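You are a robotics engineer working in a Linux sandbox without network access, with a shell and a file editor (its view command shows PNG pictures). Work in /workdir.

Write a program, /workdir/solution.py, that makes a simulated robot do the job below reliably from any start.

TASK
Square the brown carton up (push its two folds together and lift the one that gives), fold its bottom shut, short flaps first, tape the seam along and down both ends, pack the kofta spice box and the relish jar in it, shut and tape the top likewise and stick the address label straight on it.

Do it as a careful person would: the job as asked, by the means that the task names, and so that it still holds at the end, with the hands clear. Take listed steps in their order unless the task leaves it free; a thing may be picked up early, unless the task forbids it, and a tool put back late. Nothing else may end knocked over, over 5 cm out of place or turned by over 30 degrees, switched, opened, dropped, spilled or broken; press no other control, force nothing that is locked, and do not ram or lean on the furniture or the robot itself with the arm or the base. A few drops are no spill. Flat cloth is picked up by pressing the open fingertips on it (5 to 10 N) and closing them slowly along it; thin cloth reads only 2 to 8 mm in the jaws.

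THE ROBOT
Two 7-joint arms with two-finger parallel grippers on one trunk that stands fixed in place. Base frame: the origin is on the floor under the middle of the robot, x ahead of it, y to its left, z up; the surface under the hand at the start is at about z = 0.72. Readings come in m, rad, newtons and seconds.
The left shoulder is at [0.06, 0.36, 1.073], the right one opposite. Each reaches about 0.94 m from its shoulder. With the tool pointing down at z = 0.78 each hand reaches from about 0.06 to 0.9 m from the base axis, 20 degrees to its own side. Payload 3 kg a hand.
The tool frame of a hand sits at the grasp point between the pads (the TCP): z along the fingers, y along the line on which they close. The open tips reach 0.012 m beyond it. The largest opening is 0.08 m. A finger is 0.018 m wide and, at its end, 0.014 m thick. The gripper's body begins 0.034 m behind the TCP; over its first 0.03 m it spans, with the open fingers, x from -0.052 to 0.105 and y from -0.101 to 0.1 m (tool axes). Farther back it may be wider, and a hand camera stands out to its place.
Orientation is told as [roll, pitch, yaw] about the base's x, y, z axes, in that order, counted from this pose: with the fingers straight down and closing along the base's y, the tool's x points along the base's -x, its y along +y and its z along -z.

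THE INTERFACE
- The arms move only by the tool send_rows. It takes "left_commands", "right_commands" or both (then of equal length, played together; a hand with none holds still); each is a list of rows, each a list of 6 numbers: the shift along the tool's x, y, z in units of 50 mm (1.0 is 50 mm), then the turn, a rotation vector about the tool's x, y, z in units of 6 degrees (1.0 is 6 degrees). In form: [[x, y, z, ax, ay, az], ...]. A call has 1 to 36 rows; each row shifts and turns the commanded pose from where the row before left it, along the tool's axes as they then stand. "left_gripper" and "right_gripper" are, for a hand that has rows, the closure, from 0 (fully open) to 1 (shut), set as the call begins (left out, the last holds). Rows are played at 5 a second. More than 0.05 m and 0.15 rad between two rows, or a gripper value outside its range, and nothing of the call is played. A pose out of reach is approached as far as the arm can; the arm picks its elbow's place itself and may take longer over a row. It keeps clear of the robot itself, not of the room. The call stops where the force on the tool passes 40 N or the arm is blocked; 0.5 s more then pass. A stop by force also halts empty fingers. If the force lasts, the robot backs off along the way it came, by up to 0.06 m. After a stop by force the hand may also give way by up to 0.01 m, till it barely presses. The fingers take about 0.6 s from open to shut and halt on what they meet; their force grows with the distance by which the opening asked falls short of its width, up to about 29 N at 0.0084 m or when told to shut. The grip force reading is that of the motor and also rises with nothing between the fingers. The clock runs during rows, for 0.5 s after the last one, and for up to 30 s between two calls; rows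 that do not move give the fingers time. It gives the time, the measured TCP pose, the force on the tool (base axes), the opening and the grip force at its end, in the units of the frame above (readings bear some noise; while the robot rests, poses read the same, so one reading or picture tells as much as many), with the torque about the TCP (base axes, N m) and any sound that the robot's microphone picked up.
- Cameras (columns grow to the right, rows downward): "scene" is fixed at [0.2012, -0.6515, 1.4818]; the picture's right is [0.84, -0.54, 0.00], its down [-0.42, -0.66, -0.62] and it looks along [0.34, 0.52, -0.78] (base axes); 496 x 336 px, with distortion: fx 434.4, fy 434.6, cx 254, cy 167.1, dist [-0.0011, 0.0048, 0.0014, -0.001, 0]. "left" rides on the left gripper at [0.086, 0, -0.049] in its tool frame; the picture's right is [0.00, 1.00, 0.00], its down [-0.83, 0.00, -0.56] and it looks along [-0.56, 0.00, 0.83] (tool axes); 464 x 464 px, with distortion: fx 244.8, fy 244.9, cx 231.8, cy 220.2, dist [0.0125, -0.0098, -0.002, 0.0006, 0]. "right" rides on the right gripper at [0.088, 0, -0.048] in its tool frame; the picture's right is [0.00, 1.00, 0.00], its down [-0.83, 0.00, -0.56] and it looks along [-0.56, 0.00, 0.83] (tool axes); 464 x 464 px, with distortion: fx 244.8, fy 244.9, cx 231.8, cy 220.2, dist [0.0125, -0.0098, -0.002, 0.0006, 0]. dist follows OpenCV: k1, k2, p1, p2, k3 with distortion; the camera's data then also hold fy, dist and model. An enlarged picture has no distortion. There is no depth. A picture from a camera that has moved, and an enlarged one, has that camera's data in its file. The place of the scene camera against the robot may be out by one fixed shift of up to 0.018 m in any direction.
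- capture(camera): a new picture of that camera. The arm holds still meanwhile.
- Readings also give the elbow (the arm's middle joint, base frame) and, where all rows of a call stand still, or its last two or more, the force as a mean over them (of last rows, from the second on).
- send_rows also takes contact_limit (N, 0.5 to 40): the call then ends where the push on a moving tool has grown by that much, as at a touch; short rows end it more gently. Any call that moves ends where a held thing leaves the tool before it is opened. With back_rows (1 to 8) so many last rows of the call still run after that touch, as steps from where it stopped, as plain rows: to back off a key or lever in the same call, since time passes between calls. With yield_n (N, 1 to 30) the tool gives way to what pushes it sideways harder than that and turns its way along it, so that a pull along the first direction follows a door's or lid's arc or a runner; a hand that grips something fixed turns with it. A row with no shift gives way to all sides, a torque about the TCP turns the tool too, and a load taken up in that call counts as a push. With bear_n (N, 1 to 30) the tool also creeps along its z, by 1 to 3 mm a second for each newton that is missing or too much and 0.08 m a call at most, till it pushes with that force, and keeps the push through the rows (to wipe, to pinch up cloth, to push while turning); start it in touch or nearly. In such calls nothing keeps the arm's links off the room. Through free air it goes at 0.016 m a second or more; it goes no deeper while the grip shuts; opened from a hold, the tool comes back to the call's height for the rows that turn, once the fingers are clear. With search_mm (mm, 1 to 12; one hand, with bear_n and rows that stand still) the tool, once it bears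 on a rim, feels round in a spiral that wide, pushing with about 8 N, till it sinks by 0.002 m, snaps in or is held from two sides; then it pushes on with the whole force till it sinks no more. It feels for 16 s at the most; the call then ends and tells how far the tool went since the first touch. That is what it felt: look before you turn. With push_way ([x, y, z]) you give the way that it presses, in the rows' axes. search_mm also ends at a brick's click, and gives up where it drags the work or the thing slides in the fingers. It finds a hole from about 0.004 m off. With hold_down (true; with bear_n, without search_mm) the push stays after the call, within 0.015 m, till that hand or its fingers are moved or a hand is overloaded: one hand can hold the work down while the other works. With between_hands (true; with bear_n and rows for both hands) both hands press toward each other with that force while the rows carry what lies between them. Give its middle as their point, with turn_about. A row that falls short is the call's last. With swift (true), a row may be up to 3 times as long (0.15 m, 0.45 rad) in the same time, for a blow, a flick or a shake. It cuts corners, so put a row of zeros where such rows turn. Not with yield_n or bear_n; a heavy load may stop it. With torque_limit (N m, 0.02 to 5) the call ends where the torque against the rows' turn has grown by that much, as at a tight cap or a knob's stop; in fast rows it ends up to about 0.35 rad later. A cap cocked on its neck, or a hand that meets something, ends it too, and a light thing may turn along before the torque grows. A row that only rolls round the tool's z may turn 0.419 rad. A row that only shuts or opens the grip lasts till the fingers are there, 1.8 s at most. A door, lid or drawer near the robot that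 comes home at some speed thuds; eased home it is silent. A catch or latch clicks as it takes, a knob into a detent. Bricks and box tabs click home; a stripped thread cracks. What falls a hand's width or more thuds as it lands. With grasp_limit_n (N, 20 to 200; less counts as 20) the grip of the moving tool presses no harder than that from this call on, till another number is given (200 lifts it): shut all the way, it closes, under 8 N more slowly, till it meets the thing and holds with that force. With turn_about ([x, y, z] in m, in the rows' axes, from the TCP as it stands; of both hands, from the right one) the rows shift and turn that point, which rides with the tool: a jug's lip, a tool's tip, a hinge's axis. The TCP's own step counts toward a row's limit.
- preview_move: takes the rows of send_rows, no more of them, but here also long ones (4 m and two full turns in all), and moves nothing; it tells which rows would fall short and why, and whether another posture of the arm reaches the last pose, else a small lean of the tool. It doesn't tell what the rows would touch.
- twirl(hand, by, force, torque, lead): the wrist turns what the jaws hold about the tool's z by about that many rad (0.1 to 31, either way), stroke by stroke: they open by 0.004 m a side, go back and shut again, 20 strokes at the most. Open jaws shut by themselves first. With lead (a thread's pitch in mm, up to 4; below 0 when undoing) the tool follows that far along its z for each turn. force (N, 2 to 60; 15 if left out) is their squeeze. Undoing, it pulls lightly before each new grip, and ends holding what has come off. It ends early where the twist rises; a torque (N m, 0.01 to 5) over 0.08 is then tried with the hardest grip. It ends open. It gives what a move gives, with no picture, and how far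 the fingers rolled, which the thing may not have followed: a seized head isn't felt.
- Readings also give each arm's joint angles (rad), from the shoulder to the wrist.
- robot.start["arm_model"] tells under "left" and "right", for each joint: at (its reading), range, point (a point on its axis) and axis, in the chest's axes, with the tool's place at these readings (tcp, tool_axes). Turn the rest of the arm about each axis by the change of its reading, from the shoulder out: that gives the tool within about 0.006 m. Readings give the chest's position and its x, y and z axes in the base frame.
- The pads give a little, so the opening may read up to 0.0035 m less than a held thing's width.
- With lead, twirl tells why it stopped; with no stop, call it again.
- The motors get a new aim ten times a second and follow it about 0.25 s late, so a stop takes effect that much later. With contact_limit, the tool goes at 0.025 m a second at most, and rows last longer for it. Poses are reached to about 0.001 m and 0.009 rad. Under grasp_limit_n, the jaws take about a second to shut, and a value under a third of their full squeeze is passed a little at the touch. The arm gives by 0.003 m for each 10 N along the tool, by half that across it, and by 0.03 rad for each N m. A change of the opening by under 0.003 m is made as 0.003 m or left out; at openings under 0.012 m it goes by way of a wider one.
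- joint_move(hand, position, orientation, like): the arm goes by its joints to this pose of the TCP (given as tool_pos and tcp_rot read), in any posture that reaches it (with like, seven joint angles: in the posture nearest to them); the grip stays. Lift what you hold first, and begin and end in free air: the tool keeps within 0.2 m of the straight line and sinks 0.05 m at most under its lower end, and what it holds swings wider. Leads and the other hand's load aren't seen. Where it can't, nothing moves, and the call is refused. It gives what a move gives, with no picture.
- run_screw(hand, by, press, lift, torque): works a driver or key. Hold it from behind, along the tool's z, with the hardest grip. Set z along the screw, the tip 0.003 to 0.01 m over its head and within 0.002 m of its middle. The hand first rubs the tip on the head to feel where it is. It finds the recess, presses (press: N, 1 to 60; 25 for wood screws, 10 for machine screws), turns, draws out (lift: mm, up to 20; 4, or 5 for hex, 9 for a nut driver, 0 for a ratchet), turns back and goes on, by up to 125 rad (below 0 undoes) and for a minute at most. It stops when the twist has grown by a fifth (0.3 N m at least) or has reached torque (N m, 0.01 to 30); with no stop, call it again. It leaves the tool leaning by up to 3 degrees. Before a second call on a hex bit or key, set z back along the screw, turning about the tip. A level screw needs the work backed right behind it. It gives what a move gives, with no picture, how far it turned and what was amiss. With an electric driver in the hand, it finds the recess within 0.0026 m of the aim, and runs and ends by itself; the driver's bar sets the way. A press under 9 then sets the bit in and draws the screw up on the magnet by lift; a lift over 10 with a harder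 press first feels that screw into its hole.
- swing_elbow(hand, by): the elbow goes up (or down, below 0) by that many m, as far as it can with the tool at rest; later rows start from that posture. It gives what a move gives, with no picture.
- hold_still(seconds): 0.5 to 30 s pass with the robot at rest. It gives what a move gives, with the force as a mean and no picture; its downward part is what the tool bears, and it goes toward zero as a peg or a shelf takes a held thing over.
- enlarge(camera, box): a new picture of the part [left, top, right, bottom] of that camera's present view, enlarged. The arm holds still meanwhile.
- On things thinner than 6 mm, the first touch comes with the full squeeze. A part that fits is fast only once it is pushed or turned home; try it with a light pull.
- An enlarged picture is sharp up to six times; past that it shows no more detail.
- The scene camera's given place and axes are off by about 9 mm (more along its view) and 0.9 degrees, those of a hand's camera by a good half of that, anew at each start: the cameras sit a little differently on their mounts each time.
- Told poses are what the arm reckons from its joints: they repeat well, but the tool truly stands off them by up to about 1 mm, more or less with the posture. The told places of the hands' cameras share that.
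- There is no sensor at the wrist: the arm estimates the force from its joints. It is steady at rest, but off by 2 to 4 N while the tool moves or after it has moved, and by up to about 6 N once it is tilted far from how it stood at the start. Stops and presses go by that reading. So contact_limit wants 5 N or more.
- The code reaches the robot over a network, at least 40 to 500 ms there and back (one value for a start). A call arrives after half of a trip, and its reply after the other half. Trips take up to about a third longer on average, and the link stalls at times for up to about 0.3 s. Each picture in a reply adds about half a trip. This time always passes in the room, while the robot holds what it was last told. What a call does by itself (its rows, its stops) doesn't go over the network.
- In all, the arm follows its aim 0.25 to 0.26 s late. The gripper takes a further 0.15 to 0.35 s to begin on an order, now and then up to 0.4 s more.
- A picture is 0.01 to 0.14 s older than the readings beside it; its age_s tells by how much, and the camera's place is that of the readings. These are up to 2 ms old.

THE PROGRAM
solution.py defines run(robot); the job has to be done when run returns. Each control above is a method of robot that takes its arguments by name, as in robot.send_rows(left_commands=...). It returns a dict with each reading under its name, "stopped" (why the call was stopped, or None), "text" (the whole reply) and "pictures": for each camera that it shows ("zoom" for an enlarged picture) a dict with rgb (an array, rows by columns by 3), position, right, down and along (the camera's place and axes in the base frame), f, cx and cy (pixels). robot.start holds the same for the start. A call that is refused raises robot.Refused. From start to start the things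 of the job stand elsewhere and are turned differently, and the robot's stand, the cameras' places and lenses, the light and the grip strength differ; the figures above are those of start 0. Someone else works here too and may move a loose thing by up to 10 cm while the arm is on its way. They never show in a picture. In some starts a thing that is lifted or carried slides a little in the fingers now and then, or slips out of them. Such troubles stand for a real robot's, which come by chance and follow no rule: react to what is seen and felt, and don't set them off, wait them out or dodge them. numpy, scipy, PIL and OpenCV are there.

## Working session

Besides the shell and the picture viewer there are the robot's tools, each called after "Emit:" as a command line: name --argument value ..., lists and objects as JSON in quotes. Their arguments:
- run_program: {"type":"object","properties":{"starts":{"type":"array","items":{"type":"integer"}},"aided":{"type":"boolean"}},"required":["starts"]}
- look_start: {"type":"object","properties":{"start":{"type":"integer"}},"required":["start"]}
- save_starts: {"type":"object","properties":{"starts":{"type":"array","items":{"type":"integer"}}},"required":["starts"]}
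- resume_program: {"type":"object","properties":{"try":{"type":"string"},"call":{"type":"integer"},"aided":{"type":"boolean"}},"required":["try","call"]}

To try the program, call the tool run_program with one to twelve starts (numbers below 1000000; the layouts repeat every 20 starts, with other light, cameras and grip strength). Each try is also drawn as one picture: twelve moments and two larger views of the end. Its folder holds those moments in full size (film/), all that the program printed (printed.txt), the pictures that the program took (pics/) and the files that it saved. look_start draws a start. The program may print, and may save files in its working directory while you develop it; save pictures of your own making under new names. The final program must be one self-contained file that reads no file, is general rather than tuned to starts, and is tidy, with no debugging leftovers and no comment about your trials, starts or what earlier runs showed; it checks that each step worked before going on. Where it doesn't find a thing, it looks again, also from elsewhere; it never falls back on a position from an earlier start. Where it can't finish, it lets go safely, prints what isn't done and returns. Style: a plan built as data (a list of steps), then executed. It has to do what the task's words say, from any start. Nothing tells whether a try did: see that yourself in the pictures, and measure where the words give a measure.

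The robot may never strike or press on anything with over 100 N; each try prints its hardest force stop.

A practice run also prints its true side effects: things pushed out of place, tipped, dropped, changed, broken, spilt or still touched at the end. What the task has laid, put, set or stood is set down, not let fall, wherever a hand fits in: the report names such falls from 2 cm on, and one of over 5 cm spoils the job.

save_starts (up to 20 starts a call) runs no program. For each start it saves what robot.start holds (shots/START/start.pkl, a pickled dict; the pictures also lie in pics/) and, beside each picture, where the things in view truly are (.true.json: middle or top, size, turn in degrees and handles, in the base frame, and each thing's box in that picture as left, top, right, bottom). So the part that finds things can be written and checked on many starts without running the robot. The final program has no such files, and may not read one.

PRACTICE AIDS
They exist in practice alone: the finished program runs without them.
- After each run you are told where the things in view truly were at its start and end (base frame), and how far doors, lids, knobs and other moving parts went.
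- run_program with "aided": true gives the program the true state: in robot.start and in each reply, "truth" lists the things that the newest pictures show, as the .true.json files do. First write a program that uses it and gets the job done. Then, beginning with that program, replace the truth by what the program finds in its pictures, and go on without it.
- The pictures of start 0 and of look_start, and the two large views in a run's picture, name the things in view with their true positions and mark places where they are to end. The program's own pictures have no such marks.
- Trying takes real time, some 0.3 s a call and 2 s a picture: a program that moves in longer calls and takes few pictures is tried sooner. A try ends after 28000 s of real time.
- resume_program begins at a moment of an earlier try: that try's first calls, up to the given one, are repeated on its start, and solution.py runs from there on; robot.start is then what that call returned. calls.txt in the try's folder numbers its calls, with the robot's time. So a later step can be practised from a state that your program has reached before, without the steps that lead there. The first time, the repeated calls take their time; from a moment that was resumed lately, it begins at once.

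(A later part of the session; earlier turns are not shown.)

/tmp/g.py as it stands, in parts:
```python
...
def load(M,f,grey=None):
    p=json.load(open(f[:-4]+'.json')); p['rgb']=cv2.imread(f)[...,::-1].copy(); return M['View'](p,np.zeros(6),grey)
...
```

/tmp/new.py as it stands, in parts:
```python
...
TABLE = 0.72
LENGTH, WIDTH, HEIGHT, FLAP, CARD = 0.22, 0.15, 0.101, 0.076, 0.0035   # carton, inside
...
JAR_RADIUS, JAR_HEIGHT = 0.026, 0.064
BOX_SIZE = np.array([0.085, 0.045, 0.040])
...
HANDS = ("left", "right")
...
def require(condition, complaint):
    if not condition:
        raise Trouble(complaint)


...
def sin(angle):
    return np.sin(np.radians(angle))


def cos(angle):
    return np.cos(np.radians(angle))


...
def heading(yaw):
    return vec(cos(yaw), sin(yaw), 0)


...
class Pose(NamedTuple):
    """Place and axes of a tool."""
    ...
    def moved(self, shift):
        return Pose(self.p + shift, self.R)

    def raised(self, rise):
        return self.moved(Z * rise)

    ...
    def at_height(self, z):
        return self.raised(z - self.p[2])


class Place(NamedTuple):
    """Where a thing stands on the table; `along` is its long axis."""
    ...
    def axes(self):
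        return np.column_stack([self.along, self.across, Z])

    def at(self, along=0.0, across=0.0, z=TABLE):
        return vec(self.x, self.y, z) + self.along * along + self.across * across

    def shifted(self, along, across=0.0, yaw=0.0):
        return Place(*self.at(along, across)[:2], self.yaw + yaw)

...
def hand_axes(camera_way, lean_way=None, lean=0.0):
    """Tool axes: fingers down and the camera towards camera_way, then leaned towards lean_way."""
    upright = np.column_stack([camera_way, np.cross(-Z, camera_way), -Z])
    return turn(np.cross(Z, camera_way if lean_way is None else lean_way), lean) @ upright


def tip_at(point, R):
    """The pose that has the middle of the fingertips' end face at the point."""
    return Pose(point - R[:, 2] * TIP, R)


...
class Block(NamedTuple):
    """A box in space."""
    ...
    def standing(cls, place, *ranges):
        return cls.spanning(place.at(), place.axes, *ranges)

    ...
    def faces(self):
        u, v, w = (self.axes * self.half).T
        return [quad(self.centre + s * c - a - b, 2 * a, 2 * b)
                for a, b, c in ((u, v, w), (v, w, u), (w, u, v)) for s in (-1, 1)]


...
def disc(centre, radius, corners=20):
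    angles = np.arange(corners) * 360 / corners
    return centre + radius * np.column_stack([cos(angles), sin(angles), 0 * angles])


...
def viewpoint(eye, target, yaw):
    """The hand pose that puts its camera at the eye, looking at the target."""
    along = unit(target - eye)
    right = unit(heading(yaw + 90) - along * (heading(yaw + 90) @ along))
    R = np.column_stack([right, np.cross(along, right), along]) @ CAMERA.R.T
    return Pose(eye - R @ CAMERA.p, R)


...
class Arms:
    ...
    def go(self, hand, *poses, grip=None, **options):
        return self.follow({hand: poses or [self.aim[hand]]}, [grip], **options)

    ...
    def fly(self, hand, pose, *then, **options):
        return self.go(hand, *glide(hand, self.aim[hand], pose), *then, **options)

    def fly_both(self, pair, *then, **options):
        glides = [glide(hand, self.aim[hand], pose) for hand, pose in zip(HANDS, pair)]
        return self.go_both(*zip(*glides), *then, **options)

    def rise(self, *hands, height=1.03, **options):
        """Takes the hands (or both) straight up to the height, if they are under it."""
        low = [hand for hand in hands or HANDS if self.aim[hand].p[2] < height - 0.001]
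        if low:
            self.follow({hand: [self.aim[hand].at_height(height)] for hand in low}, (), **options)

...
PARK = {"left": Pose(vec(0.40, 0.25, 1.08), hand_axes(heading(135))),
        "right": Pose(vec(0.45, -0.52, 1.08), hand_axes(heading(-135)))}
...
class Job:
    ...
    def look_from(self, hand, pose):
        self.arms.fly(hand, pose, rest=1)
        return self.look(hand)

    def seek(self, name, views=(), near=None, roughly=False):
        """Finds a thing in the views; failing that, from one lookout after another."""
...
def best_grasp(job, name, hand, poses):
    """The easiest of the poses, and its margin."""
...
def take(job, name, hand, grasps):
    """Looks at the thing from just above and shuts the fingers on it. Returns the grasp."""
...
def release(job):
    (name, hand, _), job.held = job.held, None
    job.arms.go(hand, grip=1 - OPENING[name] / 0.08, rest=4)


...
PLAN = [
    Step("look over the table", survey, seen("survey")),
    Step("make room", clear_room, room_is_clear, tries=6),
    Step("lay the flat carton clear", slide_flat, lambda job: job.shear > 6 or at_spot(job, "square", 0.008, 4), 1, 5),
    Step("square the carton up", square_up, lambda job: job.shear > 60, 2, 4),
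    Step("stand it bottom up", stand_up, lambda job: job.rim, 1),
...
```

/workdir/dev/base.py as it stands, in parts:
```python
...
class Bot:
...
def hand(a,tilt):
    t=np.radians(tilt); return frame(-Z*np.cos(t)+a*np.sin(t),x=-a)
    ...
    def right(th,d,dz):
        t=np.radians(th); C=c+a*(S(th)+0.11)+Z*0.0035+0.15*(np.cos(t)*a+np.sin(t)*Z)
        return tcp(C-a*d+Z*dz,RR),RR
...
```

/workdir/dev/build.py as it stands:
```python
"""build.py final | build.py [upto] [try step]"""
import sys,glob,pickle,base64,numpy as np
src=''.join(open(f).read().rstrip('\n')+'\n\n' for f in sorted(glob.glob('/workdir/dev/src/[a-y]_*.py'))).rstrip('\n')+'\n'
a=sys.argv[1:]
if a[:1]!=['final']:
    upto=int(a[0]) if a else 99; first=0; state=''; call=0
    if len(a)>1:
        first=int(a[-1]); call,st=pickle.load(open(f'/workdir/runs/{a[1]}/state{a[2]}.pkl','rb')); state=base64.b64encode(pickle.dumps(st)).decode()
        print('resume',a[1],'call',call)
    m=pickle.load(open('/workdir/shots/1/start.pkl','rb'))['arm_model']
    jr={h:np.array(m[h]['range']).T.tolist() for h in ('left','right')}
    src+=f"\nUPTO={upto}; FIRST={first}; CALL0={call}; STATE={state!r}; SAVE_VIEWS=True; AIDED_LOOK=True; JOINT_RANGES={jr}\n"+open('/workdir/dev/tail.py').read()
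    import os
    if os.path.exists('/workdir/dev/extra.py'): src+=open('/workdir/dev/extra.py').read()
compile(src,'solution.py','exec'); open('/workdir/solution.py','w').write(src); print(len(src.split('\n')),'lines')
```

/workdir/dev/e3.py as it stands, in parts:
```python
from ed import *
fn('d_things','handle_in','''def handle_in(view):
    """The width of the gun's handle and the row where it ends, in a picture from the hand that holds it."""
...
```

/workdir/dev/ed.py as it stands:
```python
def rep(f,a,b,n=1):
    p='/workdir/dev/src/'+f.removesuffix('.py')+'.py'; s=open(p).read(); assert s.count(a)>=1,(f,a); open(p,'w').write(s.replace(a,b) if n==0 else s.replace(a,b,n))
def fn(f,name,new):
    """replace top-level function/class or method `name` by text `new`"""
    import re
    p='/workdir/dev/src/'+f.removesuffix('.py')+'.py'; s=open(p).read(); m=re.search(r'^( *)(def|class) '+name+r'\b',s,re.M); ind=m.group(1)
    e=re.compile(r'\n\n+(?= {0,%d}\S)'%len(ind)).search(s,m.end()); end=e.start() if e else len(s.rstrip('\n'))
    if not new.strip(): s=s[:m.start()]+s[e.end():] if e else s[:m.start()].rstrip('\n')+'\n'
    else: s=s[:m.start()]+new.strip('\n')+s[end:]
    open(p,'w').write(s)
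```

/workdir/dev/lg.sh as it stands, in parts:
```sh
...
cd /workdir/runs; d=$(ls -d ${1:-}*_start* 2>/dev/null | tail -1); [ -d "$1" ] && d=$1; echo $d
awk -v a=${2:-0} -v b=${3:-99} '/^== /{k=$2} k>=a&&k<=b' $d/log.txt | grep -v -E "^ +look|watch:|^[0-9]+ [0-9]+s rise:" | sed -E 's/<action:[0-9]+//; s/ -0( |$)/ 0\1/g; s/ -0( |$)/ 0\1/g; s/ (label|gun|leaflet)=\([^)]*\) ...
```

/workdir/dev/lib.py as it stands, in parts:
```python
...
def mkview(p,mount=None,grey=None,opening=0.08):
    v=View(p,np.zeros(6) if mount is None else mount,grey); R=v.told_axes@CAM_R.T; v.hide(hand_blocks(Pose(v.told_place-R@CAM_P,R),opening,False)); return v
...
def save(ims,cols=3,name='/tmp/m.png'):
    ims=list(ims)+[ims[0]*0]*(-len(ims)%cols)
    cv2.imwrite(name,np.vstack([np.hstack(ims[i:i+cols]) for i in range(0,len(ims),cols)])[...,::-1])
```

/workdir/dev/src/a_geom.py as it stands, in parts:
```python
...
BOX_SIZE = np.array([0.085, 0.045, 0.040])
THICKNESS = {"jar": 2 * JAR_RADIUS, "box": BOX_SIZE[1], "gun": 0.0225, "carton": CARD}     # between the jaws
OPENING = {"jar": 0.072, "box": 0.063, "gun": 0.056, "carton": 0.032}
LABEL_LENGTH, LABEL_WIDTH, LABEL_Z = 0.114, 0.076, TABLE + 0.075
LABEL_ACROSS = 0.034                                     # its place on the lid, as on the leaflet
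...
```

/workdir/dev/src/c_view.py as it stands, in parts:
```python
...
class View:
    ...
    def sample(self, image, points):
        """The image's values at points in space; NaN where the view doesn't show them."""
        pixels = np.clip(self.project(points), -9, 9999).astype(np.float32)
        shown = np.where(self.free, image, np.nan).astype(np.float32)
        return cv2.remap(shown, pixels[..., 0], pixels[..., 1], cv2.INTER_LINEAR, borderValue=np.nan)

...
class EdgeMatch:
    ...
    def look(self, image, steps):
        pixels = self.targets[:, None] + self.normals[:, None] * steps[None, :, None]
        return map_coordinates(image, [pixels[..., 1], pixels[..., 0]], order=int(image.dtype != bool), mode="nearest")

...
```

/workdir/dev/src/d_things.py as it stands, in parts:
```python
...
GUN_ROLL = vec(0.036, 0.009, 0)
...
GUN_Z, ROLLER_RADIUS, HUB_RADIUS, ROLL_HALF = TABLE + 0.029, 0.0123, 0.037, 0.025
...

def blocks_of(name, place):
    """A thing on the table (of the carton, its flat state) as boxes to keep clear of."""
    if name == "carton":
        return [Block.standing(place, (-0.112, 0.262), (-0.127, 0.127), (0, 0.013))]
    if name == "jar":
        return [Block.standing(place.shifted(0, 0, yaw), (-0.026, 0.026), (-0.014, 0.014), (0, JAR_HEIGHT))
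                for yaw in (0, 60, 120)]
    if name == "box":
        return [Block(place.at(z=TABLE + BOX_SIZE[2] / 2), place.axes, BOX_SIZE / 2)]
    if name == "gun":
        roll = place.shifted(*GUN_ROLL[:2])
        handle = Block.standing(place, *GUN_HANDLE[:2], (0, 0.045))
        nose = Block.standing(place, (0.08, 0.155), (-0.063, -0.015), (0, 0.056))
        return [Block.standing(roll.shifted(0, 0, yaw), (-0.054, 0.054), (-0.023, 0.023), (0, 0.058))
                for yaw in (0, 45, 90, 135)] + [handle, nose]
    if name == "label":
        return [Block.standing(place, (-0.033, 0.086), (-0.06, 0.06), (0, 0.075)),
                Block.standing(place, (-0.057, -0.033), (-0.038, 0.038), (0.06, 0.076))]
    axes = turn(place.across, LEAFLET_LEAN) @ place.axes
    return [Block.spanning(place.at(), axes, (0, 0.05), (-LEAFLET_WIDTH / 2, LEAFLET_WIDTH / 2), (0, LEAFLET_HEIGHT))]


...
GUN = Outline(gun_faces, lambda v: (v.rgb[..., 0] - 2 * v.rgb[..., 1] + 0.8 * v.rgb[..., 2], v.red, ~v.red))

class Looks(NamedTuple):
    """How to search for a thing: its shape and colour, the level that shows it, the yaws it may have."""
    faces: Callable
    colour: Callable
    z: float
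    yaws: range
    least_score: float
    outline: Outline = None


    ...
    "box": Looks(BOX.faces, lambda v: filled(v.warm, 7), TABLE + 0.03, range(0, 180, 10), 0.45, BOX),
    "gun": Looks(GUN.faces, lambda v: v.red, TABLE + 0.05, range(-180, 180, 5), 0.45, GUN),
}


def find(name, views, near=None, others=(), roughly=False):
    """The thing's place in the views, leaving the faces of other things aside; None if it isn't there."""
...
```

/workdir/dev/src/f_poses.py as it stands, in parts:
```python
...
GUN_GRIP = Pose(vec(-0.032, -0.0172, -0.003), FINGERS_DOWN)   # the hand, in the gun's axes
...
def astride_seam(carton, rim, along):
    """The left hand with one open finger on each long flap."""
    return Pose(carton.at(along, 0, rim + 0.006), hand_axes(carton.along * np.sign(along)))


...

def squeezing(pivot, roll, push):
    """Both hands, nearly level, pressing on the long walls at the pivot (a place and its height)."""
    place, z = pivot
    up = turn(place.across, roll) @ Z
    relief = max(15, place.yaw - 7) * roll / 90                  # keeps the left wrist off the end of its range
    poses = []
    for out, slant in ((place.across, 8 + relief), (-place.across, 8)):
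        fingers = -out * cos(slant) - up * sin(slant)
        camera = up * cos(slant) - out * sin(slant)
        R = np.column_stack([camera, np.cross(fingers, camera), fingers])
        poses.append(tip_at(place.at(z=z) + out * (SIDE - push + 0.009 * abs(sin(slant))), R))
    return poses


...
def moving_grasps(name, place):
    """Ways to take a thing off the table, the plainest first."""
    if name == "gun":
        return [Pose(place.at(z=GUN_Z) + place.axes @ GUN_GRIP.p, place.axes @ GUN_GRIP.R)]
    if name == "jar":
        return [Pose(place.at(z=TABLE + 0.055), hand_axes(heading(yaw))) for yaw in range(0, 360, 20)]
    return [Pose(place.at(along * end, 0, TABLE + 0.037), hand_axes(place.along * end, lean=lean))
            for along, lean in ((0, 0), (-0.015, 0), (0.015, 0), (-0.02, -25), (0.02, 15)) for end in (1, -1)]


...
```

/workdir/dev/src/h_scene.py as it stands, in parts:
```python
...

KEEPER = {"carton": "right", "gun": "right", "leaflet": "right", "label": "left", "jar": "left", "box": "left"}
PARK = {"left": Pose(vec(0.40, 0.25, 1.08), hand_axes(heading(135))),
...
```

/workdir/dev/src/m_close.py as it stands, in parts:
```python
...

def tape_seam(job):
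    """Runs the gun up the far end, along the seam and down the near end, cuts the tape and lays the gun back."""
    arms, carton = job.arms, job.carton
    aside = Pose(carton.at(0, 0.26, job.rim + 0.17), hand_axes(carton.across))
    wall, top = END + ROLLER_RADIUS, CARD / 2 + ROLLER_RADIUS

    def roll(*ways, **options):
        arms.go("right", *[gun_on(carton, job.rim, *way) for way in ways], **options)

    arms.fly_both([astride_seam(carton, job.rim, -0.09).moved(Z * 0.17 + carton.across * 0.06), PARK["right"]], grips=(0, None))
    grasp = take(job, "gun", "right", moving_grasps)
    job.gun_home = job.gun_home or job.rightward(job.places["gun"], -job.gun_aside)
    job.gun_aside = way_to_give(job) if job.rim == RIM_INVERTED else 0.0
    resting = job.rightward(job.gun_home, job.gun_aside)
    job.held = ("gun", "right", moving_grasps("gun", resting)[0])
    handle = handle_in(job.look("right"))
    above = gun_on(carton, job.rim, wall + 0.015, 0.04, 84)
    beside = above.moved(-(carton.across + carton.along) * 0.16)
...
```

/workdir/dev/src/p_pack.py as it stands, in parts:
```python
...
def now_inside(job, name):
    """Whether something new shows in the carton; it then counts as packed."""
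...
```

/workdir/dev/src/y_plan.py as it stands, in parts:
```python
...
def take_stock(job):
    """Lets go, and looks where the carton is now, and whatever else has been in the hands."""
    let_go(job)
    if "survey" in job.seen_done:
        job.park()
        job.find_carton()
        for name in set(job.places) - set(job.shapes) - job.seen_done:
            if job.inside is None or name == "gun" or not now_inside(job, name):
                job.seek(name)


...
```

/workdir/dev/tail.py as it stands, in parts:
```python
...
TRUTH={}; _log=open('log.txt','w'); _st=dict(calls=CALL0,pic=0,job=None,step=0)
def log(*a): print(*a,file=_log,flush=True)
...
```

Emit:
resume_program --try "120_start247" --call 128 --aided true

```text
start 247: the program ran to its end; ended at 391 s after 61 calls; force stops 1, the hardest at 43 N; side effects: kit tape gun on the floor; picture: runs/125_start247/film.png
truly, at the start (base frame, m): brown carton middle [0.489, -0.215, 0.722], turned -86.0 degrees; kofta spice box middle [0.405, 0.08, 0.74], turned 60.0 degrees; brown carton inside top [0.444, -0.219, 0.798], turned -86.0 degrees; relish jar middle [0.4, -0.021, 0.752], turned 126.0 degrees; address label middle [0.587, -0.024, 0.795], turned -91.0 degrees; label feeder middle [0.613, -0.025, 0.757], turned -91.0 degrees; brown carton back bottom flap middle [0.411, -0.371, 0.731], turned to 0.0 degrees (shut 90.0, open 0.0); brown carton back wall middle [0.5, -0.365, 0.731], turned to 178.0 degrees (shut 90.0, open 0.0); red tape gun middle [0.477, -0.559, 0.749], turned 11.0 degrees; brown carton back top flap middle [0.588, -0.358, 0.731], turned to 0.0 degrees (shut 90.0, open 0.0); brown carton front bottom flap middle [0.4, -0.222, 0.722], turned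 to 0.0 degrees (shut 90.0, open 0.0); brown carton left bottom flap middle [0.402, -0.186, 0.728], turned to 0.0 degrees (shut 90.0, open 0.0); brown carton left top flap middle [0.571, -0.174, 0.728], turned to 0.0 degrees (shut 90.0, open 0.0); brown carton left wall middle [0.486, -0.18, 0.728], turned to 2.0 degrees (shut 90.0, open 0.0); brown carton front top flap middle [0.577, -0.209, 0.722], turned to 0.0 degrees (shut 90.0, open 0.0)
truly, at the end (base frame, m): brown carton middle [0.436, -0.135, 0.846], turned -164.0 degrees; kofta spice box middle [0.405, 0.08, 0.74], turned 60.0 degrees; relish jar middle [0.55, 0.15, 0.752], turned 127.0 degrees; address label middle [0.587, -0.024, 0.795], turned -91.0 degrees; brown carton back bottom flap middle [0.465, -0.255, 0.921], turned to 52.2 degrees (shut 90.0, open 0.0); brown carton back wall middle [0.473, -0.284, 0.846], turned to 92.2 degrees (shut 90.0, open 0.0); brown carton right bottom flap middle [0.384, -0.231, 0.894], turned to 88.6 degrees (shut 90.0, open 0.0); brown carton back top flap middle [0.473, -0.283, 0.758], turned to 0.9 degrees (shut 90.0, open 0.0); brown carton right wall middle [0.347, -0.24, 0.846], turned to 87.8 degrees (shut 90.0, open 0.0); brown carton left bottom flap middle [0.525, -0.188, 0.894], turned to 88.4 degrees (shut 90.0, open 0.0); brown carton front bottom flap middle [0.443, -0.16, 0.925], turned to 42.4 degrees (shut 90.0, open 0.0); brown carton right top flap middle [0.347, -0.24, 0.762], turned to -0.0 degrees (shut 90.0, open 0.0)
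truly, parts that move: brown carton back bottom flap turns from 90 (shut) to 0 (open) degrees: 0 at the start, 0 to 52.5 on the way, 52.2 at the end; brown carton back wall turns from 90 (shut) to 0 (open) degrees: 178 at the start, 92.2 to 178 on the way, 92.2 at the end; brown carton back top flap turns from 90 (shut) to 0 (open) degrees: 0 at the start, 0 to 2 on the way, 0.9 at the end; brown carton front bottom flap turns from 90 (shut) to 0 (open) degrees: 0 at the start, 0 to 42.7 on the way, 42.4 at the end; brown carton left bottom flap turns from 90 (shut) to 0 (open) degrees: 0 at the start, 0 to 88.5 on the way, 88.4 at the end; brown carton left top flap turns from 90 (shut) to 0 (open) degrees: 0 at the start, 0 to 0 on the way, 0 at the end; brown carton left wall turns from 90 (shut) to 0 (open) degrees: 2 at the start, 2 to 2 on the way, 2 at the end; brown carton front top flap turns from 90 (shut) to 0 (open) degrees: 0 at the start, 0 to 1.1 on the way, 1.1 at the end
Trouble on trying to tape the bottom: stopped in row 8 (right hand): the held thing left the tool; the command
Trouble on trying to tape the bottom: stopped in row 24 (right hand): the force on the tool passed its limit a
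CRASH KeyError('stop')
```

```bash
cd /workdir/runs/125_start247; grep -v -E "^ +look|File|^    " log.txt | cut -c1-200 | head -30; python - <<'EOF'
from PIL import Image
import glob
fs=sorted(glob.glob('snap*.png'))[1::2]; W=Image.new('RGB',(348*4,348))
for i,f in enumerate(fs): W.paste(Image.open(f).resize((348,348)),(348*(i%4),0))
W.save('/tmp/m.png')
EOF
```

```text
== 9 tape the bottom (call 128)
129 282s _overturn:2180<action:2140 |L 402 248 1080 F 1 -1 -1 w79.7 e5 |R 449 -520 1080 F -4 2 -2 w79.7 e-2 | c 443 -170 846 y-150 t90 w88 b 88 89 43 52 t ? 0 1 2 
130 286s _overturn:2182<action:2140 |R 347 -604 807 F -0 0 -0 w55.7 e-0 j4:0.25 | = 
131 287s _overturn:2182<action:2140 |R 347 -604 747 F -1 2 -2 w55.7 e-0 | = 
132 289s _overturn:2182<action:2140 |R 347 -604 747 F -0 2 -2 w21.8 e-0 | = 
133 291s _overturn:2187<action:2140 |R 392 -594 876 F -0 2 -1 w0.0 e0 | =  STOP stopped in row 8 (right hand): the held thing left the tool; the commanded pose is now the *gun 485 -571 749 y7 t0
!! TROUBLE Trouble('stopped in row 8 (right hand): the held thing left the tool; the commanded pose is now the measured one') 806
134 292s rise:831<let_go:1984 |R 392 -595 1029 F -1 0 -2 w0.0 e0 | = 
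135 294s park:1184<take_stock:1996 |L 402 248 1080 F 1 0 -2 w79.7 e5 |R 450 -520 1080 F -2 2 -2 w0.0 e-0 | = 
136 295s take_posture:848<untwist:1191 |L 400 249 1080 F 1 -0 -2 w79.7 e-0 | = 
137 296s take_posture:848<untwist:1191 |R 450 -520 1080 F -1 1 -1 w0.0 e-0 | = 
138 299s watch:1241<measure_standing:1256 |L 361 -118 1128 F 1 1 -2 w79.7 e1 |R 435 -401 1127 F -1 0 -2 w79.7 e-3 | = 
   drift left 2.5 -0.4 0.5 0.49
   cpu 4s  carton=(0.479,-0.237,30)[1,0,-0] label=(0.588,-0.024,-1)[1,0,-0] gun=(0.477,-0.558,12)[-5,14,5] leaflet=(0.738,-0.308,12) jar=(0.550,0.150,0)[0,-0] box=(0.405,0.079,60)[-0,-0,-0] sh 87 fl 5
== 9 tape the bottom (call 141)
142 305s park:1184 |L 398 251 1079 F 1 1 -1 w79.7 e-0 |R 450 -520 1080 F -0 1 -2 w79.7 e0 | = 
143 306s take_posture:848<untwist:1191 |L 400 249 1081 F 1 1 -2 w79.7 e-0 | = 
144 307s take_posture:848<untwist:1191 |R 451 -520 1080 F 0 2 -2 w79.7 e0 | = 
145 309s _overturn:2180<action:2140 |L 400 250 1080 F 1 1 -1 w79.7 e-1 |R 450 -520 1080 F 2 2 -1 w79.7 e0 | = 
146 312s _overturn:2182<action:2140 |R 347 -603 806 F -3 3 -1 w55.7 e-2 j4:0.25 | = 
147 314s _overturn:2182<action:2140 |R 347 -603 746 F -1 2 -1 w55.7 e-1 | = 
148 316s _overturn:2182<action:2140 |R 347 -603 746 F 0 0 -0 w21.8 e-1 | =  *gun 481 -557 749 y12 t0
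149 320s _overturn:2187<action:2140 |R 494 -571 1046 F -2 3 -6 w21.8 e0 | =  *gun 595 -532 954 y12 t42
GUN {'name': 'red tape gun', 'centre': [0.595, -0.532, 0.954], 'size': [0.307, 0.125, 0.058], 'yaw': 12.0, 'tilt': 42, 'foot_top_z': [0.83, 1.078], 'handles': [[0.53, -0.564, 1.016]]}
152 326s _overturn:2190<action:2140 |R 493 -642 1039 F -2 0 -7 w21.8 e1 | =  *gun 476 -645 898 y-87 t92
GUN {'name': 'red tape gun', 'centre': [0.476, -0.645, 0.899], 'size': [0.307, 0.125, 0.058], 'yaw': -87.0, 'tilt': 92, 'foot_top_z': [0.744, 1.053], 'handles': [[0.493, -0.641, 0.992]]}
155 332s _overturn:2191<action:2140 |R 501 -485 925 F -1 1 4 w37.1 e1 | =  STOP stopped in row 24 (right hand): the force on the tool passed its limit at 43 N (the readin *gun 571 -484 812 y2 t95
!! TROUBLE Trouble('stopped in row 24 (right hand): the force on the tool passed its limit at 43 N (the readings are from after the stop); the commanded pose is now the measured one') 806
156 333s rise:831<let_go:1984 |R 505 -486 1023 F 0 1 -6 w21.8 e-1 | =  *gun 501 -482 883 y16 t88
157 335s park:1184<take_stock:1996 |L 400 250 1079 F 1 2 -2 w79.7 e-1 |R 457 -520 1076 F -2 3 -6 w21.8 e1 | =  *gun 476 -471 947 y50 t69
```

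View /tmp/m.png

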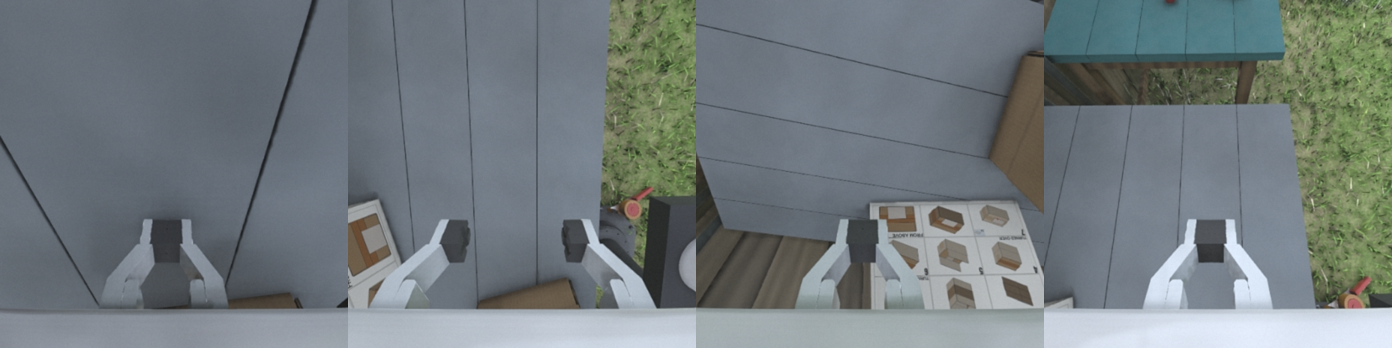

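```bash
cd /workdir/dev; cat > extra.py <<'EOF'
def _overturn(job):
    arms,home=job.arms,job.places['gun']; job.gun_home=home
    arms.fly_both([PARK[h] for h in HANDS])
    home=job.seek('gun',[job.look('right')],near=home)
    grasp=Pose(home.at(-.13,-.0172,GUN_Z-.003),hand_axes(-home.along))
    arms.fly('right',grasp.at_height(1.03),grasp.raised(.06),grip=.3); arms.go('right',grasp,rest=1); arms.go('right',grip=1,rest=4)
    def snap():
        for c in ('scene','right'):
            p=arms.robot.capture(camera=c)['pictures'][c]; cv2.imwrite(f"snap{_st['calls']}.png",p['rgb'][...,::-1])
        log('GUN',TRUTH.get('red tape gun'))
    def arc(place,y,cam,a): return Pose(place.at(.153-.283*cos(a),y,GUN_Z-.003+.283*sin(a)),hand_axes(cam,-place.along,np.interp(a,(30,65),(0,45))))
    arms.go('right',*[arc(home,-.0172,-home.along,a) for a in np.linspace(0,65,7)],arc(home,-.0172,-home.along,65).raised(.06),step=.02,rest=2); snap()
    goal=home._replace(yaw=-75).shifted(.07,.06)
    try:
        arms.fly('right',arc(goal,.0172,goal.along,65).raised(.06),step=.02,spin=5,rest=2); snap()
        arms.go('right',*[arc(goal,.0172,goal.along,a) for a in np.linspace(65,0,13)],step=.015,rest=2); snap()
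    except Trouble as e: raise KeyError(str(e))
    arms.go('right',grip=.3,rest=4); arms.rise('right')
    for yaw in (0,90):
        job.look_from('right',viewpoint(goal.at(z=1.1)-heading(yaw)*.05,goal.at(),yaw))
    snap(); log('GOAL',goal)
    raise KeyError('stop')
PLAN[9]=PLAN[9]._replace(action=_overturn); FULL=list(PLAN)
EOF
python build.py 10 120_start247 9
```

```text
resume 120_start247 call 128
2201 lines
```

Emit:
resume_program --try "120_start247" --call 128 --aided true

```text
start 247: the program ran to its end; ended at 323 s after 23 calls; force stops 0; side effects: none; picture: runs/126_start247/film.png
truly, at the start (base frame, m): brown carton middle [0.489, -0.215, 0.722], turned -86.0 degrees; kofta spice box middle [0.405, 0.08, 0.74], turned 60.0 degrees; brown carton inside top [0.444, -0.219, 0.798], turned -86.0 degrees; relish jar middle [0.4, -0.021, 0.752], turned 126.0 degrees; address label middle [0.587, -0.024, 0.795], turned -91.0 degrees; label feeder middle [0.613, -0.025, 0.757], turned -91.0 degrees; brown carton back bottom flap middle [0.411, -0.371, 0.731], turned to 0.0 degrees (shut 90.0, open 0.0); brown carton back wall middle [0.5, -0.365, 0.731], turned to 178.0 degrees (shut 90.0, open 0.0); red tape gun middle [0.477, -0.559, 0.749], turned 11.0 degrees; brown carton back top flap middle [0.588, -0.358, 0.731], turned to 0.0 degrees (shut 90.0, open 0.0); brown carton front bottom flap middle [0.4, -0.222, 0.722], turned to 0.0 degrees (shut 90.0, open 0.0); brown carton left bottom flap middle [0.402, -0.186, 0.728], turned to 0.0 degrees (shut 90.0, open 0.0); brown carton left top flap middle [0.571, -0.174, 0.728], turned to 0.0 degrees (shut 90.0, open 0.0); brown carton left wall middle [0.486,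 -0.18, 0.728], turned to 2.0 degrees (shut 90.0, open 0.0); brown carton front top flap middle [0.577, -0.209, 0.722], turned to 0.0 degrees (shut 90.0, open 0.0)
truly, at the end (base frame, m): brown carton middle [0.443, -0.17, 0.846], turned -150.0 degrees; kofta spice box middle [0.405, 0.08, 0.74], turned 60.0 degrees; relish jar middle [0.55, 0.15, 0.752], turned 127.0 degrees; address label middle [0.587, -0.024, 0.795], turned -91.0 degrees; red tape gun middle [0.553, -0.614, 0.747], turned -75.0 degrees; brown carton back bottom flap middle [0.499, -0.28, 0.92], turned to 52.5 degrees (shut 90.0, open 0.0); brown carton back wall middle [0.514, -0.306, 0.846], turned to 92.5 degrees (shut 90.0, open 0.0); brown carton right bottom flap middle [0.415, -0.276, 0.894], turned to 88.7 degrees (shut 90.0, open 0.0); brown carton right wall middle [0.381, -0.293, 0.846], turned to 87.5 degrees (shut 90.0, open 0.0); brown carton back top flap middle [0.513, -0.305, 0.758], turned to 2.0 degrees (shut 90.0, open 0.0); brown carton left bottom flap middle [0.541, -0.2, 0.894], turned to 88.5 degrees (shut 90.0, open 0.0); brown carton front bottom flap middle [0.456, -0.192, 0.925], turned to 42.7 degrees (shut 90.0, open 0.0); brown carton right top flap middle [0.381, -0.293, 0.762], turned to -0.0 degrees (shut 90.0, open 0.0)
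truly, parts that move: brown carton back bottom flap turns from 90 (shut) to 0 (open) degrees: 0 at the start, 0 to 52.5 on the way, 52.5 at the end; brown carton back wall turns from 90 (shut) to 0 (open) degrees: 178 at the start, 92.5 to 178 on the way, 92.5 at the end; brown carton back top flap turns from 90 (shut) to 0 (open) degrees: 0 at the start, 0 to 2 on the way, 2 at the end; brown carton front bottom flap turns from 90 (shut) to 0 (open) degrees: 0 at the start, 0 to 42.7 on the way, 42.7 at the end; brown carton left bottom flap turns from 90 (shut) to 0 (open) degrees: 0 at the start, 0 to 88.5 on the way, 88.5 at the end; brown carton left top flap turns from 90 (shut) to 0 (open) degrees: 0 at the start, 0 to 0 on the way, 0 at the end; brown carton left wall turns from 90 (shut) to 0 (open) degrees: 2 at the start, 2 to 2 on the way, 2 at the end; brown carton front top flap turns from 90 (shut) to 0 (open) degrees: 0 at the start, 0 to 1.1 on the way, 1.1 at the end
CRASH KeyError('stop')
```

```bash
cd /workdir/runs/126_start247; grep -E "_overturn:|GUN|GOAL|TROUBLE" log.txt | grep -v look | sed -E 's/<action:[0-9]+//; s/.name.: .red tape gun., //; s/.size.: [^]]*\], //' | cut -c1-170 | tail -16; python - <<'EOF'
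from PIL import Image
import glob
fs=sorted(glob.glob('snap*.png'))[1::2]; W=Image.new('RGB',(348*4,348))
for i,f in enumerate(fs): W.paste(Image.open(f).resize((348,348)),(348*(i%4),0))
W.save('/tmp/m.png')
EOF
```

```text
131 286s _overturn:2183 |R 351 -602 807 F -1 2 -0 w55.7 e0 j4:0.26 | = 
132 288s _overturn:2183 |R 351 -602 747 F 0 2 -2 w55.7 e-0 | = 
133 290s _overturn:2183 |R 351 -602 747 F -0 1 -2 w21.8 e-0 | = 
134 295s _overturn:2189 |R 512 -569 1062 F -0 -1 -5 w21.8 e2 | =  *gun 621 -529 995 y11 t31
GUN {'centre': [0.621, -0.53, 0.995], 'yaw': 11.0, 'tilt': 31, 'foot_top_z': [0.89, 1.099], 'handles': [[0.546, -0.562, 1.043]]}
137 303s _overturn:2192 |R 578 -638 1062 F -2 3 -4 w21.8 e2 | =  *gun 578 -708 948 y-76 t121
GUN {'centre': [0.578, -0.708, 0.948], 'yaw': -76.0, 'tilt': 121, 'foot_top_z': [0.802, 1.095], 'handles': [[0.583, -0.657, 1.028]]}
140 310s _overturn:2193 |R 534 -482 746 F -2 2 1 w21.8 e4 | =  *gun 552 -616 749 y-75 t179
GUN {'centre': [0.552, -0.616, 0.749], 'yaw': -75.0, 'tilt': 179, 'foot_top_z': [0.718, 0.78], 'handles': [[0.545, -0.521, 0.747]]}
143 312s _overturn:2195 |R 534 -482 744 F -1 2 -1 w56.0 e4 | = 
144 314s rise:831<_overturn:2195 |R 534 -480 1029 F -1 2 -2 w56.0 e-2 | = 
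145 318s _overturn:2197 |R 558 -610 1017 F -1 3 0 w56.0 e2 | = 
147 322s _overturn:2197 |R 552 -604 1017 F -2 2 -0 w56.0 e1 | = 
GUN {'centre': [0.553, -0.614, 0.747], 'yaw': -75.0, 'tilt': 176, 'foot_top_z': [0.707, 0.788], 'handles': [[0.545, -0.52, 0.741]]}
GOAL Place(x=np.float64(0.5530164888069292), y=np.float64(-0.6106470650155287), yaw=-75.0)
!! TROUBLE KeyError('stop') 2199
```

View /tmp/m.png

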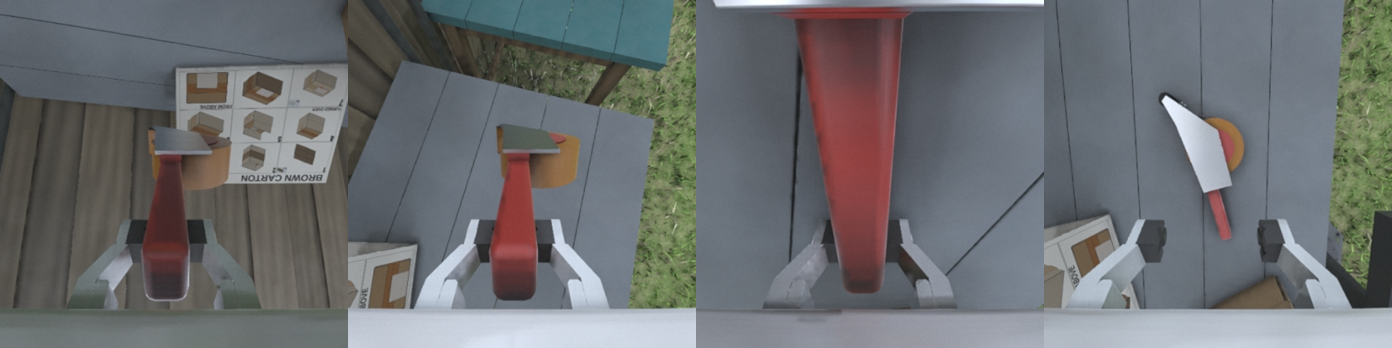

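```bash
cd /workdir/dev
sed -n '/^class View/,/^class Chart/p' src/c_view.py | grep -E "self\.(red|warm|white|card|brown|pale|yellow)\b.*=|def (red|warm|white|card|brown)" -A1 | head -30; ls ../runs/126_start247/*.pkl | xargs -n1 basename | tr '\n' ' '; tail -3 ../runs/126_start247/calls.txt; head -30 lib.py; sed -n 1,25p v9.py
```

```text
    def card(self):
        return (self.redness > 0.11) & (self.redness < 0.31) & (self.yellowness > 0.14) & (self.yellowness < 0.46)
--
    def brown(self):
        return (self.redness > 0.1) & (self.redness < 0.65) & (self.yellowness > 0.12)
--
    def red(self):
        return (self.redness > 0.42) & (self.yellowness < 0.45 * self.redness)
--
    def white(self):
        return (self.light > min(1.5, 240 / self.grey.mean())) & (np.abs(self.redness) < 0.15) & (np.abs(self.yellowness) < 0.2)
--
    def warm(self):
        return (self.redness > 0.09) & (self.redness + self.yellowness > 0.18)
--
    def warmth(self):
        return self.rgb[..., 0] - self.rgb[..., 2]
state9.pkl truth9.pkl v130r.pkl v146r.pkl v148r.pkl 149 322.7 s capture
150 322.8 s capture
151 323.0 s capture
import glob,pickle,sys,time
exec(compile(''.join(open(f).read().rstrip('\n')+'\n\n' for f in sorted(glob.glob('/workdir/dev/src/[a-y]_*.py'))),'/workdir/solution.py','exec'))
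np.set_printoptions(precision=4, suppress=True, linewidth=200)
CAM_P,CAM_R=CAMERA
def mkview(p,mount=None,grey=None,opening=0.08):
    v=View(p,np.zeros(6) if mount is None else mount,grey); R=v.told_axes@CAM_R.T; v.hide(hand_blocks(Pose(v.told_place-R@CAM_P,R),opening,False)); return v
def true_place(T,name):
    n,d={'carton':('brown carton',0),'label':('address label',90),'jar':('relish jar',0),'box':('kofta spice box',0),'gun':('red tape gun',0),'leaflet':('leaflet',90)}[name]
    if n not in T: return None
    p=Place(*T[n]['centre'][:2],T[n]['yaw']+d)
    return p.shifted(-0.0965) if name=='leaflet' else p
def err(name,p,t):
    if p is None: return f'{name}:NONE'
    if t is None: return f'{name}:?'
    d=t.axes.T@(p.at()-t.at())*1000
    return f'{name}:{d[0]:.1f},{d[1]:.1f},'+('' if name=='jar' else f'{wrap(p.yaw-t.yaw,180):.1f}')
def draw(v,faces,im=None,col=(0,255,0),sc=1):
    if im is None: im=cv2.resize(np.clip(v.rgb*120,0,255).astype(np.uint8),None,fx=sc,fy=sc,interpolation=cv2.INTER_CUBIC)
    for f in faces: cv2.polylines(im,[np.rint(((v.project(f)+.5)*sc-.5)*16).astype(np.int32)],True,col,1,cv2.LINE_AA,4)
    return im
def save(ims,cols=3,name='/tmp/m.png'):
    ims=list(ims)+[ims[0]*0]*(-len(ims)%cols)
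    cv2.imwrite(name,np.vstack([np.hstack(ims[i:i+cols]) for i in range(0,len(ims),cols)])[...,::-1])
"""v9.py RUN [starts]: for final-build runs: bottom tape | contents | top tape | label, unrolled -> /tmp/m.png"""
import sys,glob,json,os,re,numpy as np,cv2
from multiprocessing import Pool
exec(open(sorted(glob.glob(f'/workdir/runs/{sys.argv[1]}_start*'))[0]+'/solution.py').read())
def load(f,grey=None):
    p=json.load(open(f[:-4]+'.json')); p['rgb']=cv2.imread(f)[...,::-1].copy(); return View(p,np.zeros(6),grey)
def strip(views,c,rim,ends=.075):
    a=np.arange(-END-ends,END+ends,.001); b=np.arange(.08,-.08,-.001); A,B=np.meshgrid(a,b)
    P=c.at(z=rim+.002)+c.along*np.clip(A,-END,END)[...,None]+c.across*B[...,None]-Z*np.maximum(np.abs(A)-END,0)[...,None]
    im=[np.stack([v.sample(ch,P) for ch in np.moveaxis(v.rgb,-1,0)],-1) for v in views]
    pick=np.where(A>0,0,1) if (views[0].told_place-c.at())@c.along>(views[1].told_place-c.at())@c.along else np.where(A>0,1,0)
    out=np.where(pick[...,None]==0,im[0],im[1]); out=np.where(np.isnan(out),np.where(pick[...,None]==0,im[1],im[0]),out)
    return np.clip(np.nan_to_num(out)*125,0,255).astype(np.uint8)[:160]
def one(d):
    fs=[f for f in sorted(glob.glob(d+'/pics/*.png')) if 'scene' not in f and not os.path.basename(f).startswith('000')]
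    num=lambda f:int(os.path.basename(f).split('_')[0]); fs.sort(key=num)
    grey={h:load(next(f for f in fs if h in os.path.basename(f))).grey for h in HANDS}
    pairs=[(a,b) for a,b in zip(fs,fs[1:]) if a.endswith('left.png') and b.endswith('right.png') and num(b)==num(a)+1]
    def info(p):
        js=[json.load(open(f[:-4]+'.json')) for f in p]; yaws=[yaw_of(-vec(*j['along'])) for j in js]
        t=np.mean([vec(*j['position'])-heading(y)*.257 for j,y in zip(js,yaws)],0); return yaws,t-Z*.2785
    def fit(p,rim,yaw):
        V=[load(f,grey[h]) for f,h in zip(p,HANDS)]; t=info(p)[1]
        v,_=fit_standing(V,rim,Place(t[0],t[1],yaw),89,SHUT); return V,Place(*v[:3])
    tap=[p for p in pairs if 25<info(p)[0][0]<75 and abs(info(p)[0][0]-168-info(p)[0][1])<6]
```

```bash
cd /workdir/dev; cat > t_over.py <<'EOF'
from lib import *
def loadv(f):
    d=pickle.load(open(f,'rb')); p=d['p']; p['rgb']=cv2.imdecode(p['rgb'],1); return mkview(p,d['mount'],d['grey'],.056)
if __name__=='__main__':
    V=[loadv(f'/workdir/runs/126_start247/v{k}r.pkl') for k in (146,148)]; g=Place(.553,-.614,-75); ims=[]
    A,B=np.meshgrid(np.arange(-.17,.17,.0006),np.arange(.08,-.08,-.0006))
    v=V[1]
    for z,ch in ((TABLE+.052,None),(TABLE+.036,'m')):
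        P=g.at(z=z)+g.along*A[...,None]+g.across*B[...,None]
        if ch: im=np.stack([v.sample(m,P) for m in (v.red,v.warm,v.card)],-1)*255
        else: im=np.stack([v.sample(c,P) for c in np.moveaxis(v.rgb,-1,0)],-1)*110
        im=np.ascontiguousarray(np.clip(np.nan_to_num(im),0,255).astype(np.uint8))
        for a in np.arange(-.16,.17,.02): cv2.line(im,(int((a+.17)/.0006),0),(int((a+.17)/.0006),12 if abs(a)>1e-6 else 266),(0,255,255))
        for b in np.arange(-.06,.07,.02): cv2.line(im,(0,int((.08-b)/.0006)),(12 if abs(b)>1e-6 else 570,int((.08-b)/.0006)),(0,255,255))
        ims.append(im)
    save(ims,2)
EOF
export PYTHONPATH=.:$PYTHONPATH; python t_over.py
```

```text
(no output)
```

View /tmp/m.png

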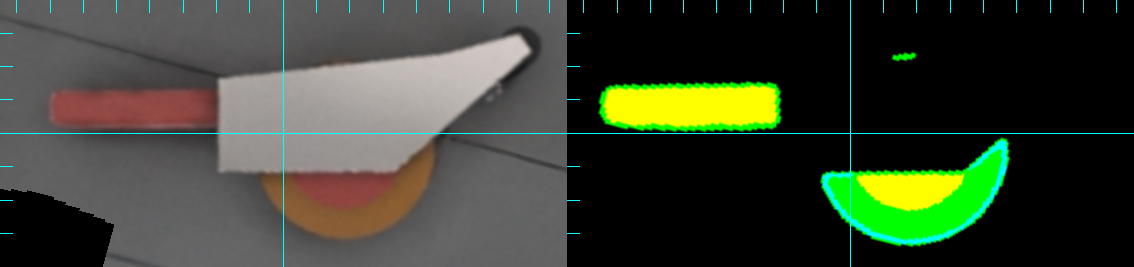

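```bash
cd /workdir/dev; export PYTHONPATH=.:$PYTHONPATH; cat > /tmp/e.py <<'EOF'
from ed import *
rep('a_geom','''THICKNESS = {"jar": 2 * JAR_RADIUS, "box": BOX_SIZE[1], "gun": 0.0225, "carton": CARD}     # between the jaws
OPENING = {"jar": 0.072, "box": 0.063, "gun": 0.056, "carton": 0.032}
''','''OVERTURNED = "overturned gun"                            # the tape gun, if it has fallen onto its roll
THICKNESS = {"jar": 2 * JAR_RADIUS, "box": BOX_SIZE[1], "gun": 0.0225, OVERTURNED: 0.0225, "carton": CARD}     # between the jaws
OPENING = {"jar": 0.072, "box": 0.063, "gun": 0.056, OVERTURNED: 0.056, "carton": 0.032}
''')
rep('d_things','''def blocks_of(name, place):''','''def overturned_gun_faces(values):
    """As much of them as its plate leaves in view when that is on top."""
    place = Place(*values)
    hub = disc(GUN_ROLL * (1, -1, 1) + Z * (TABLE + 2 * ROLL_HALF), HUB_RADIUS, 48)
    handle = Block.standing(place, (-0.153, -0.04), (0.0062, 0.0282), (0.007, 0.037))
    return handle.faces() + [place.at(z=0) + hub[hub[:, 1] < -0.022] @ place.axes.T]


def blocks_of(name, place):''')
rep('d_things','''    if name == "gun":
        roll = place''','''    if name in ("gun", OVERTURNED):
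        roll = place''')
rep('d_things','''


class Looks(''','''
OVERTURNED_GUN = GUN._replace(faces=overturned_gun_faces)


class Looks(''')
rep('d_things','''0.45, GUN),
''','''0.45, GUN),
    OVERTURNED: Looks(OVERTURNED_GUN.faces, lambda v: v.red, TABLE + 0.042, range(-180, 180, 5), 0.45, OVERTURNED_GUN),
''')
rep('f_poses','''def squeezing(''','''def upending(place, side, angle):
    """The hand on the end of the gun's handle, raised about its nose by the angle; it lies on its plate (1) or its roll (-1)."""
    grip = place.at(0.153 - 0.285 * cos(angle), side * GUN_GRIP.p[1], GUN_Z - 0.007 + 0.285 * sin(angle))
    return Pose(grip, hand_axes(-place.along * side, -place.along, np.interp(angle, (30, 65), (0, 45))))


def squeezing(''')
rep('f_poses','''    if name == "jar":
        return [Pose(place.at(z=TABLE + 0.055)''','''    if name == OVERTURNED:
        return [upending(place, -1, 0)]
    if name == "jar":
        return [Pose(place.at(z=TABLE + 0.055)''')
rep('h_scene','''KEEPER = {"carton": "right", "gun": "right", "leaflet": "right", "label": "left", "jar": "left", "box": "left"}''',
'''KEEPER = {"carton": "right", "gun": "right", OVERTURNED: "right", "leaflet": "right", "label": "left", "jar": "left", "box": "left"}''')
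rep('m_close','''def tape_seam(job):''','''def drag_gun(job, name, home):
    """Drags the gun home under the fingertips, at first along the leaflet."""
    arms, sideways = job.arms, job.places["leaflet"].across
    hub, goal = (place.at(GUN_ROLL[0], 0, GUN_Z + ROLL_HALF) for place in (job.places[name], home))
    touch, margin = best_grasp(job, name, "right", [tip_at(hub, hand_axes(heading(yaw))) for yaw in range(0, 360, 15)])
    require(margin > -0.008, "the right hand can't get at the gun")
    arms.fly("right", touch.at_height(1.03), touch.raised(0.035), grip=1)
    arms.go("right", touch.raised(-0.005), step=0.004, contact_limit=8)
    touch, way = arms.aim["right"], goal - hub
    del job.shapes[name]
    arms.go("right", touch.moved(sideways * (way @ sideways)), touch.moved(way), step=0.012, bear_n=12)
    arms.rise("right", rest=1)
    job.seek(name, [job.look("right")], near=home)


def turn_gun_back(job, home):
    """Lifts the overturned gun by its handle's end, lets it swing through in a light grip and lays it down the other way."""
    arms = job.arms
    take(job, OVERTURNED, "right", moving_grasps)
    lifting, laying = ([upending(place, side, angle) for angle in np.linspace(0, 65, 9)]
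                       for place, side in ((job.places[OVERTURNED], -1), (home, 1)))
    arms.go("right", *lifting, lifting[-1].raised(0.06), grip=0.76, step=0.02)
    arms.fly("right", laying[-1].raised(0.06), step=0.02, spin=5, rest=2)
    arms.go("right", *laying[::-1], step=0.015, rest=1)
    release(job)
    arms.rise("right", rest=1)
    job.seek("gun", [job.look("right")], near=home)


def retrieve_gun(job):
    """Finds the gun after a mishap; if it has fallen badly, brings it to where and how it can be taken."""
    home = job.gun_home or job.places["gun"]
    job.shapes.pop(OVERTURNED, None)
    try:
        place = job.seek("gun")
    except Trouble:
        job.seek(OVERTURNED)
        drag_gun(job, OVERTURNED, home)
        turn_gun_back(job, home)
    else:
        if best_grasp(job, "gun", "right", moving_grasps("gun", place))[1] < 0:
            drag_gun(job, "gun", home)


def tape_seam(job):''')
rep('m_close','''    arms.fly_both([astride_seam(carton, job.rim, -0.09)''','''    if "gun" not in job.shapes:
        retrieve_gun(job)
    arms.fly_both([astride_seam(carton, job.rim, -0.09)''')
rep('y_plan','''    """Lets go, and looks where the carton is now, and whatever else has been in the hands."""''','''    """Lets go, and looks where the carton is now, and the jar or the box if it has been in a hand."""''')
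rep('y_plan','''        for name in set(job.places) - set(job.shapes) - job.seen_done:
            if job.inside is None or name == "gun" or not now_inside(job, name):''','''        for name in {"jar", "box"} - set(job.shapes) - job.seen_done:
            if job.inside is None or not now_inside(job, name):''')
EOF
python /tmp/e.py; grep -n "class Outline" -A8 src/c_view.py; cat > /tmp/t.py <<'EOF'
from t_over import *
import json
V=[loadv(f'/workdir/runs/126_start247/v{k}r.pkl') for k in (146,148,130)]
def load(f,grey=None):
    p=json.load(open(f[:-4]+'.json')); p['rgb']=cv2.imread(f)[...,::-1].copy(); return mkview(p,None,grey)
g=load(sorted(f for f in glob.glob('/workdir/runs/123_start262/pics/*right.png') if '000' not in f)[0]).grey
V+=[load(f'/workdir/runs/123_start262/pics/{k}_right.png',g) for k in (197,199,201,204)]
for v in V: print([None if (p:=find(n,[v])) is None else np.round(p,3) for n in ('gun',OVERTURNED)])
EOF
python /tmp/t.py
```

```text
127:class Outline(NamedTuple):
128-    """How a thing stands out: its faces from its parameters, and (signal, inside, outside) from a view."""
129-    faces: Callable
130-    contrast: Callable
131-
132-
133-class EdgeMatch:
134-    """Points on an outline's silhouette, each paired with the nearest fitting edge in one view."""
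135-
[None, array([  0.553,  -0.614, -74.101])]
[None, array([  0.554,  -0.614, -74.726])]
[array([ 0.477, -0.559, 11.323]), array([   0.288,   -0.596, -168.846])]
[None, array([  0.733,  -0.278, -90.632])]
[None, array([  0.734,  -0.281, -92.628])]
[None, array([  0.732,  -0.281, -91.902])]
[None, None]
```

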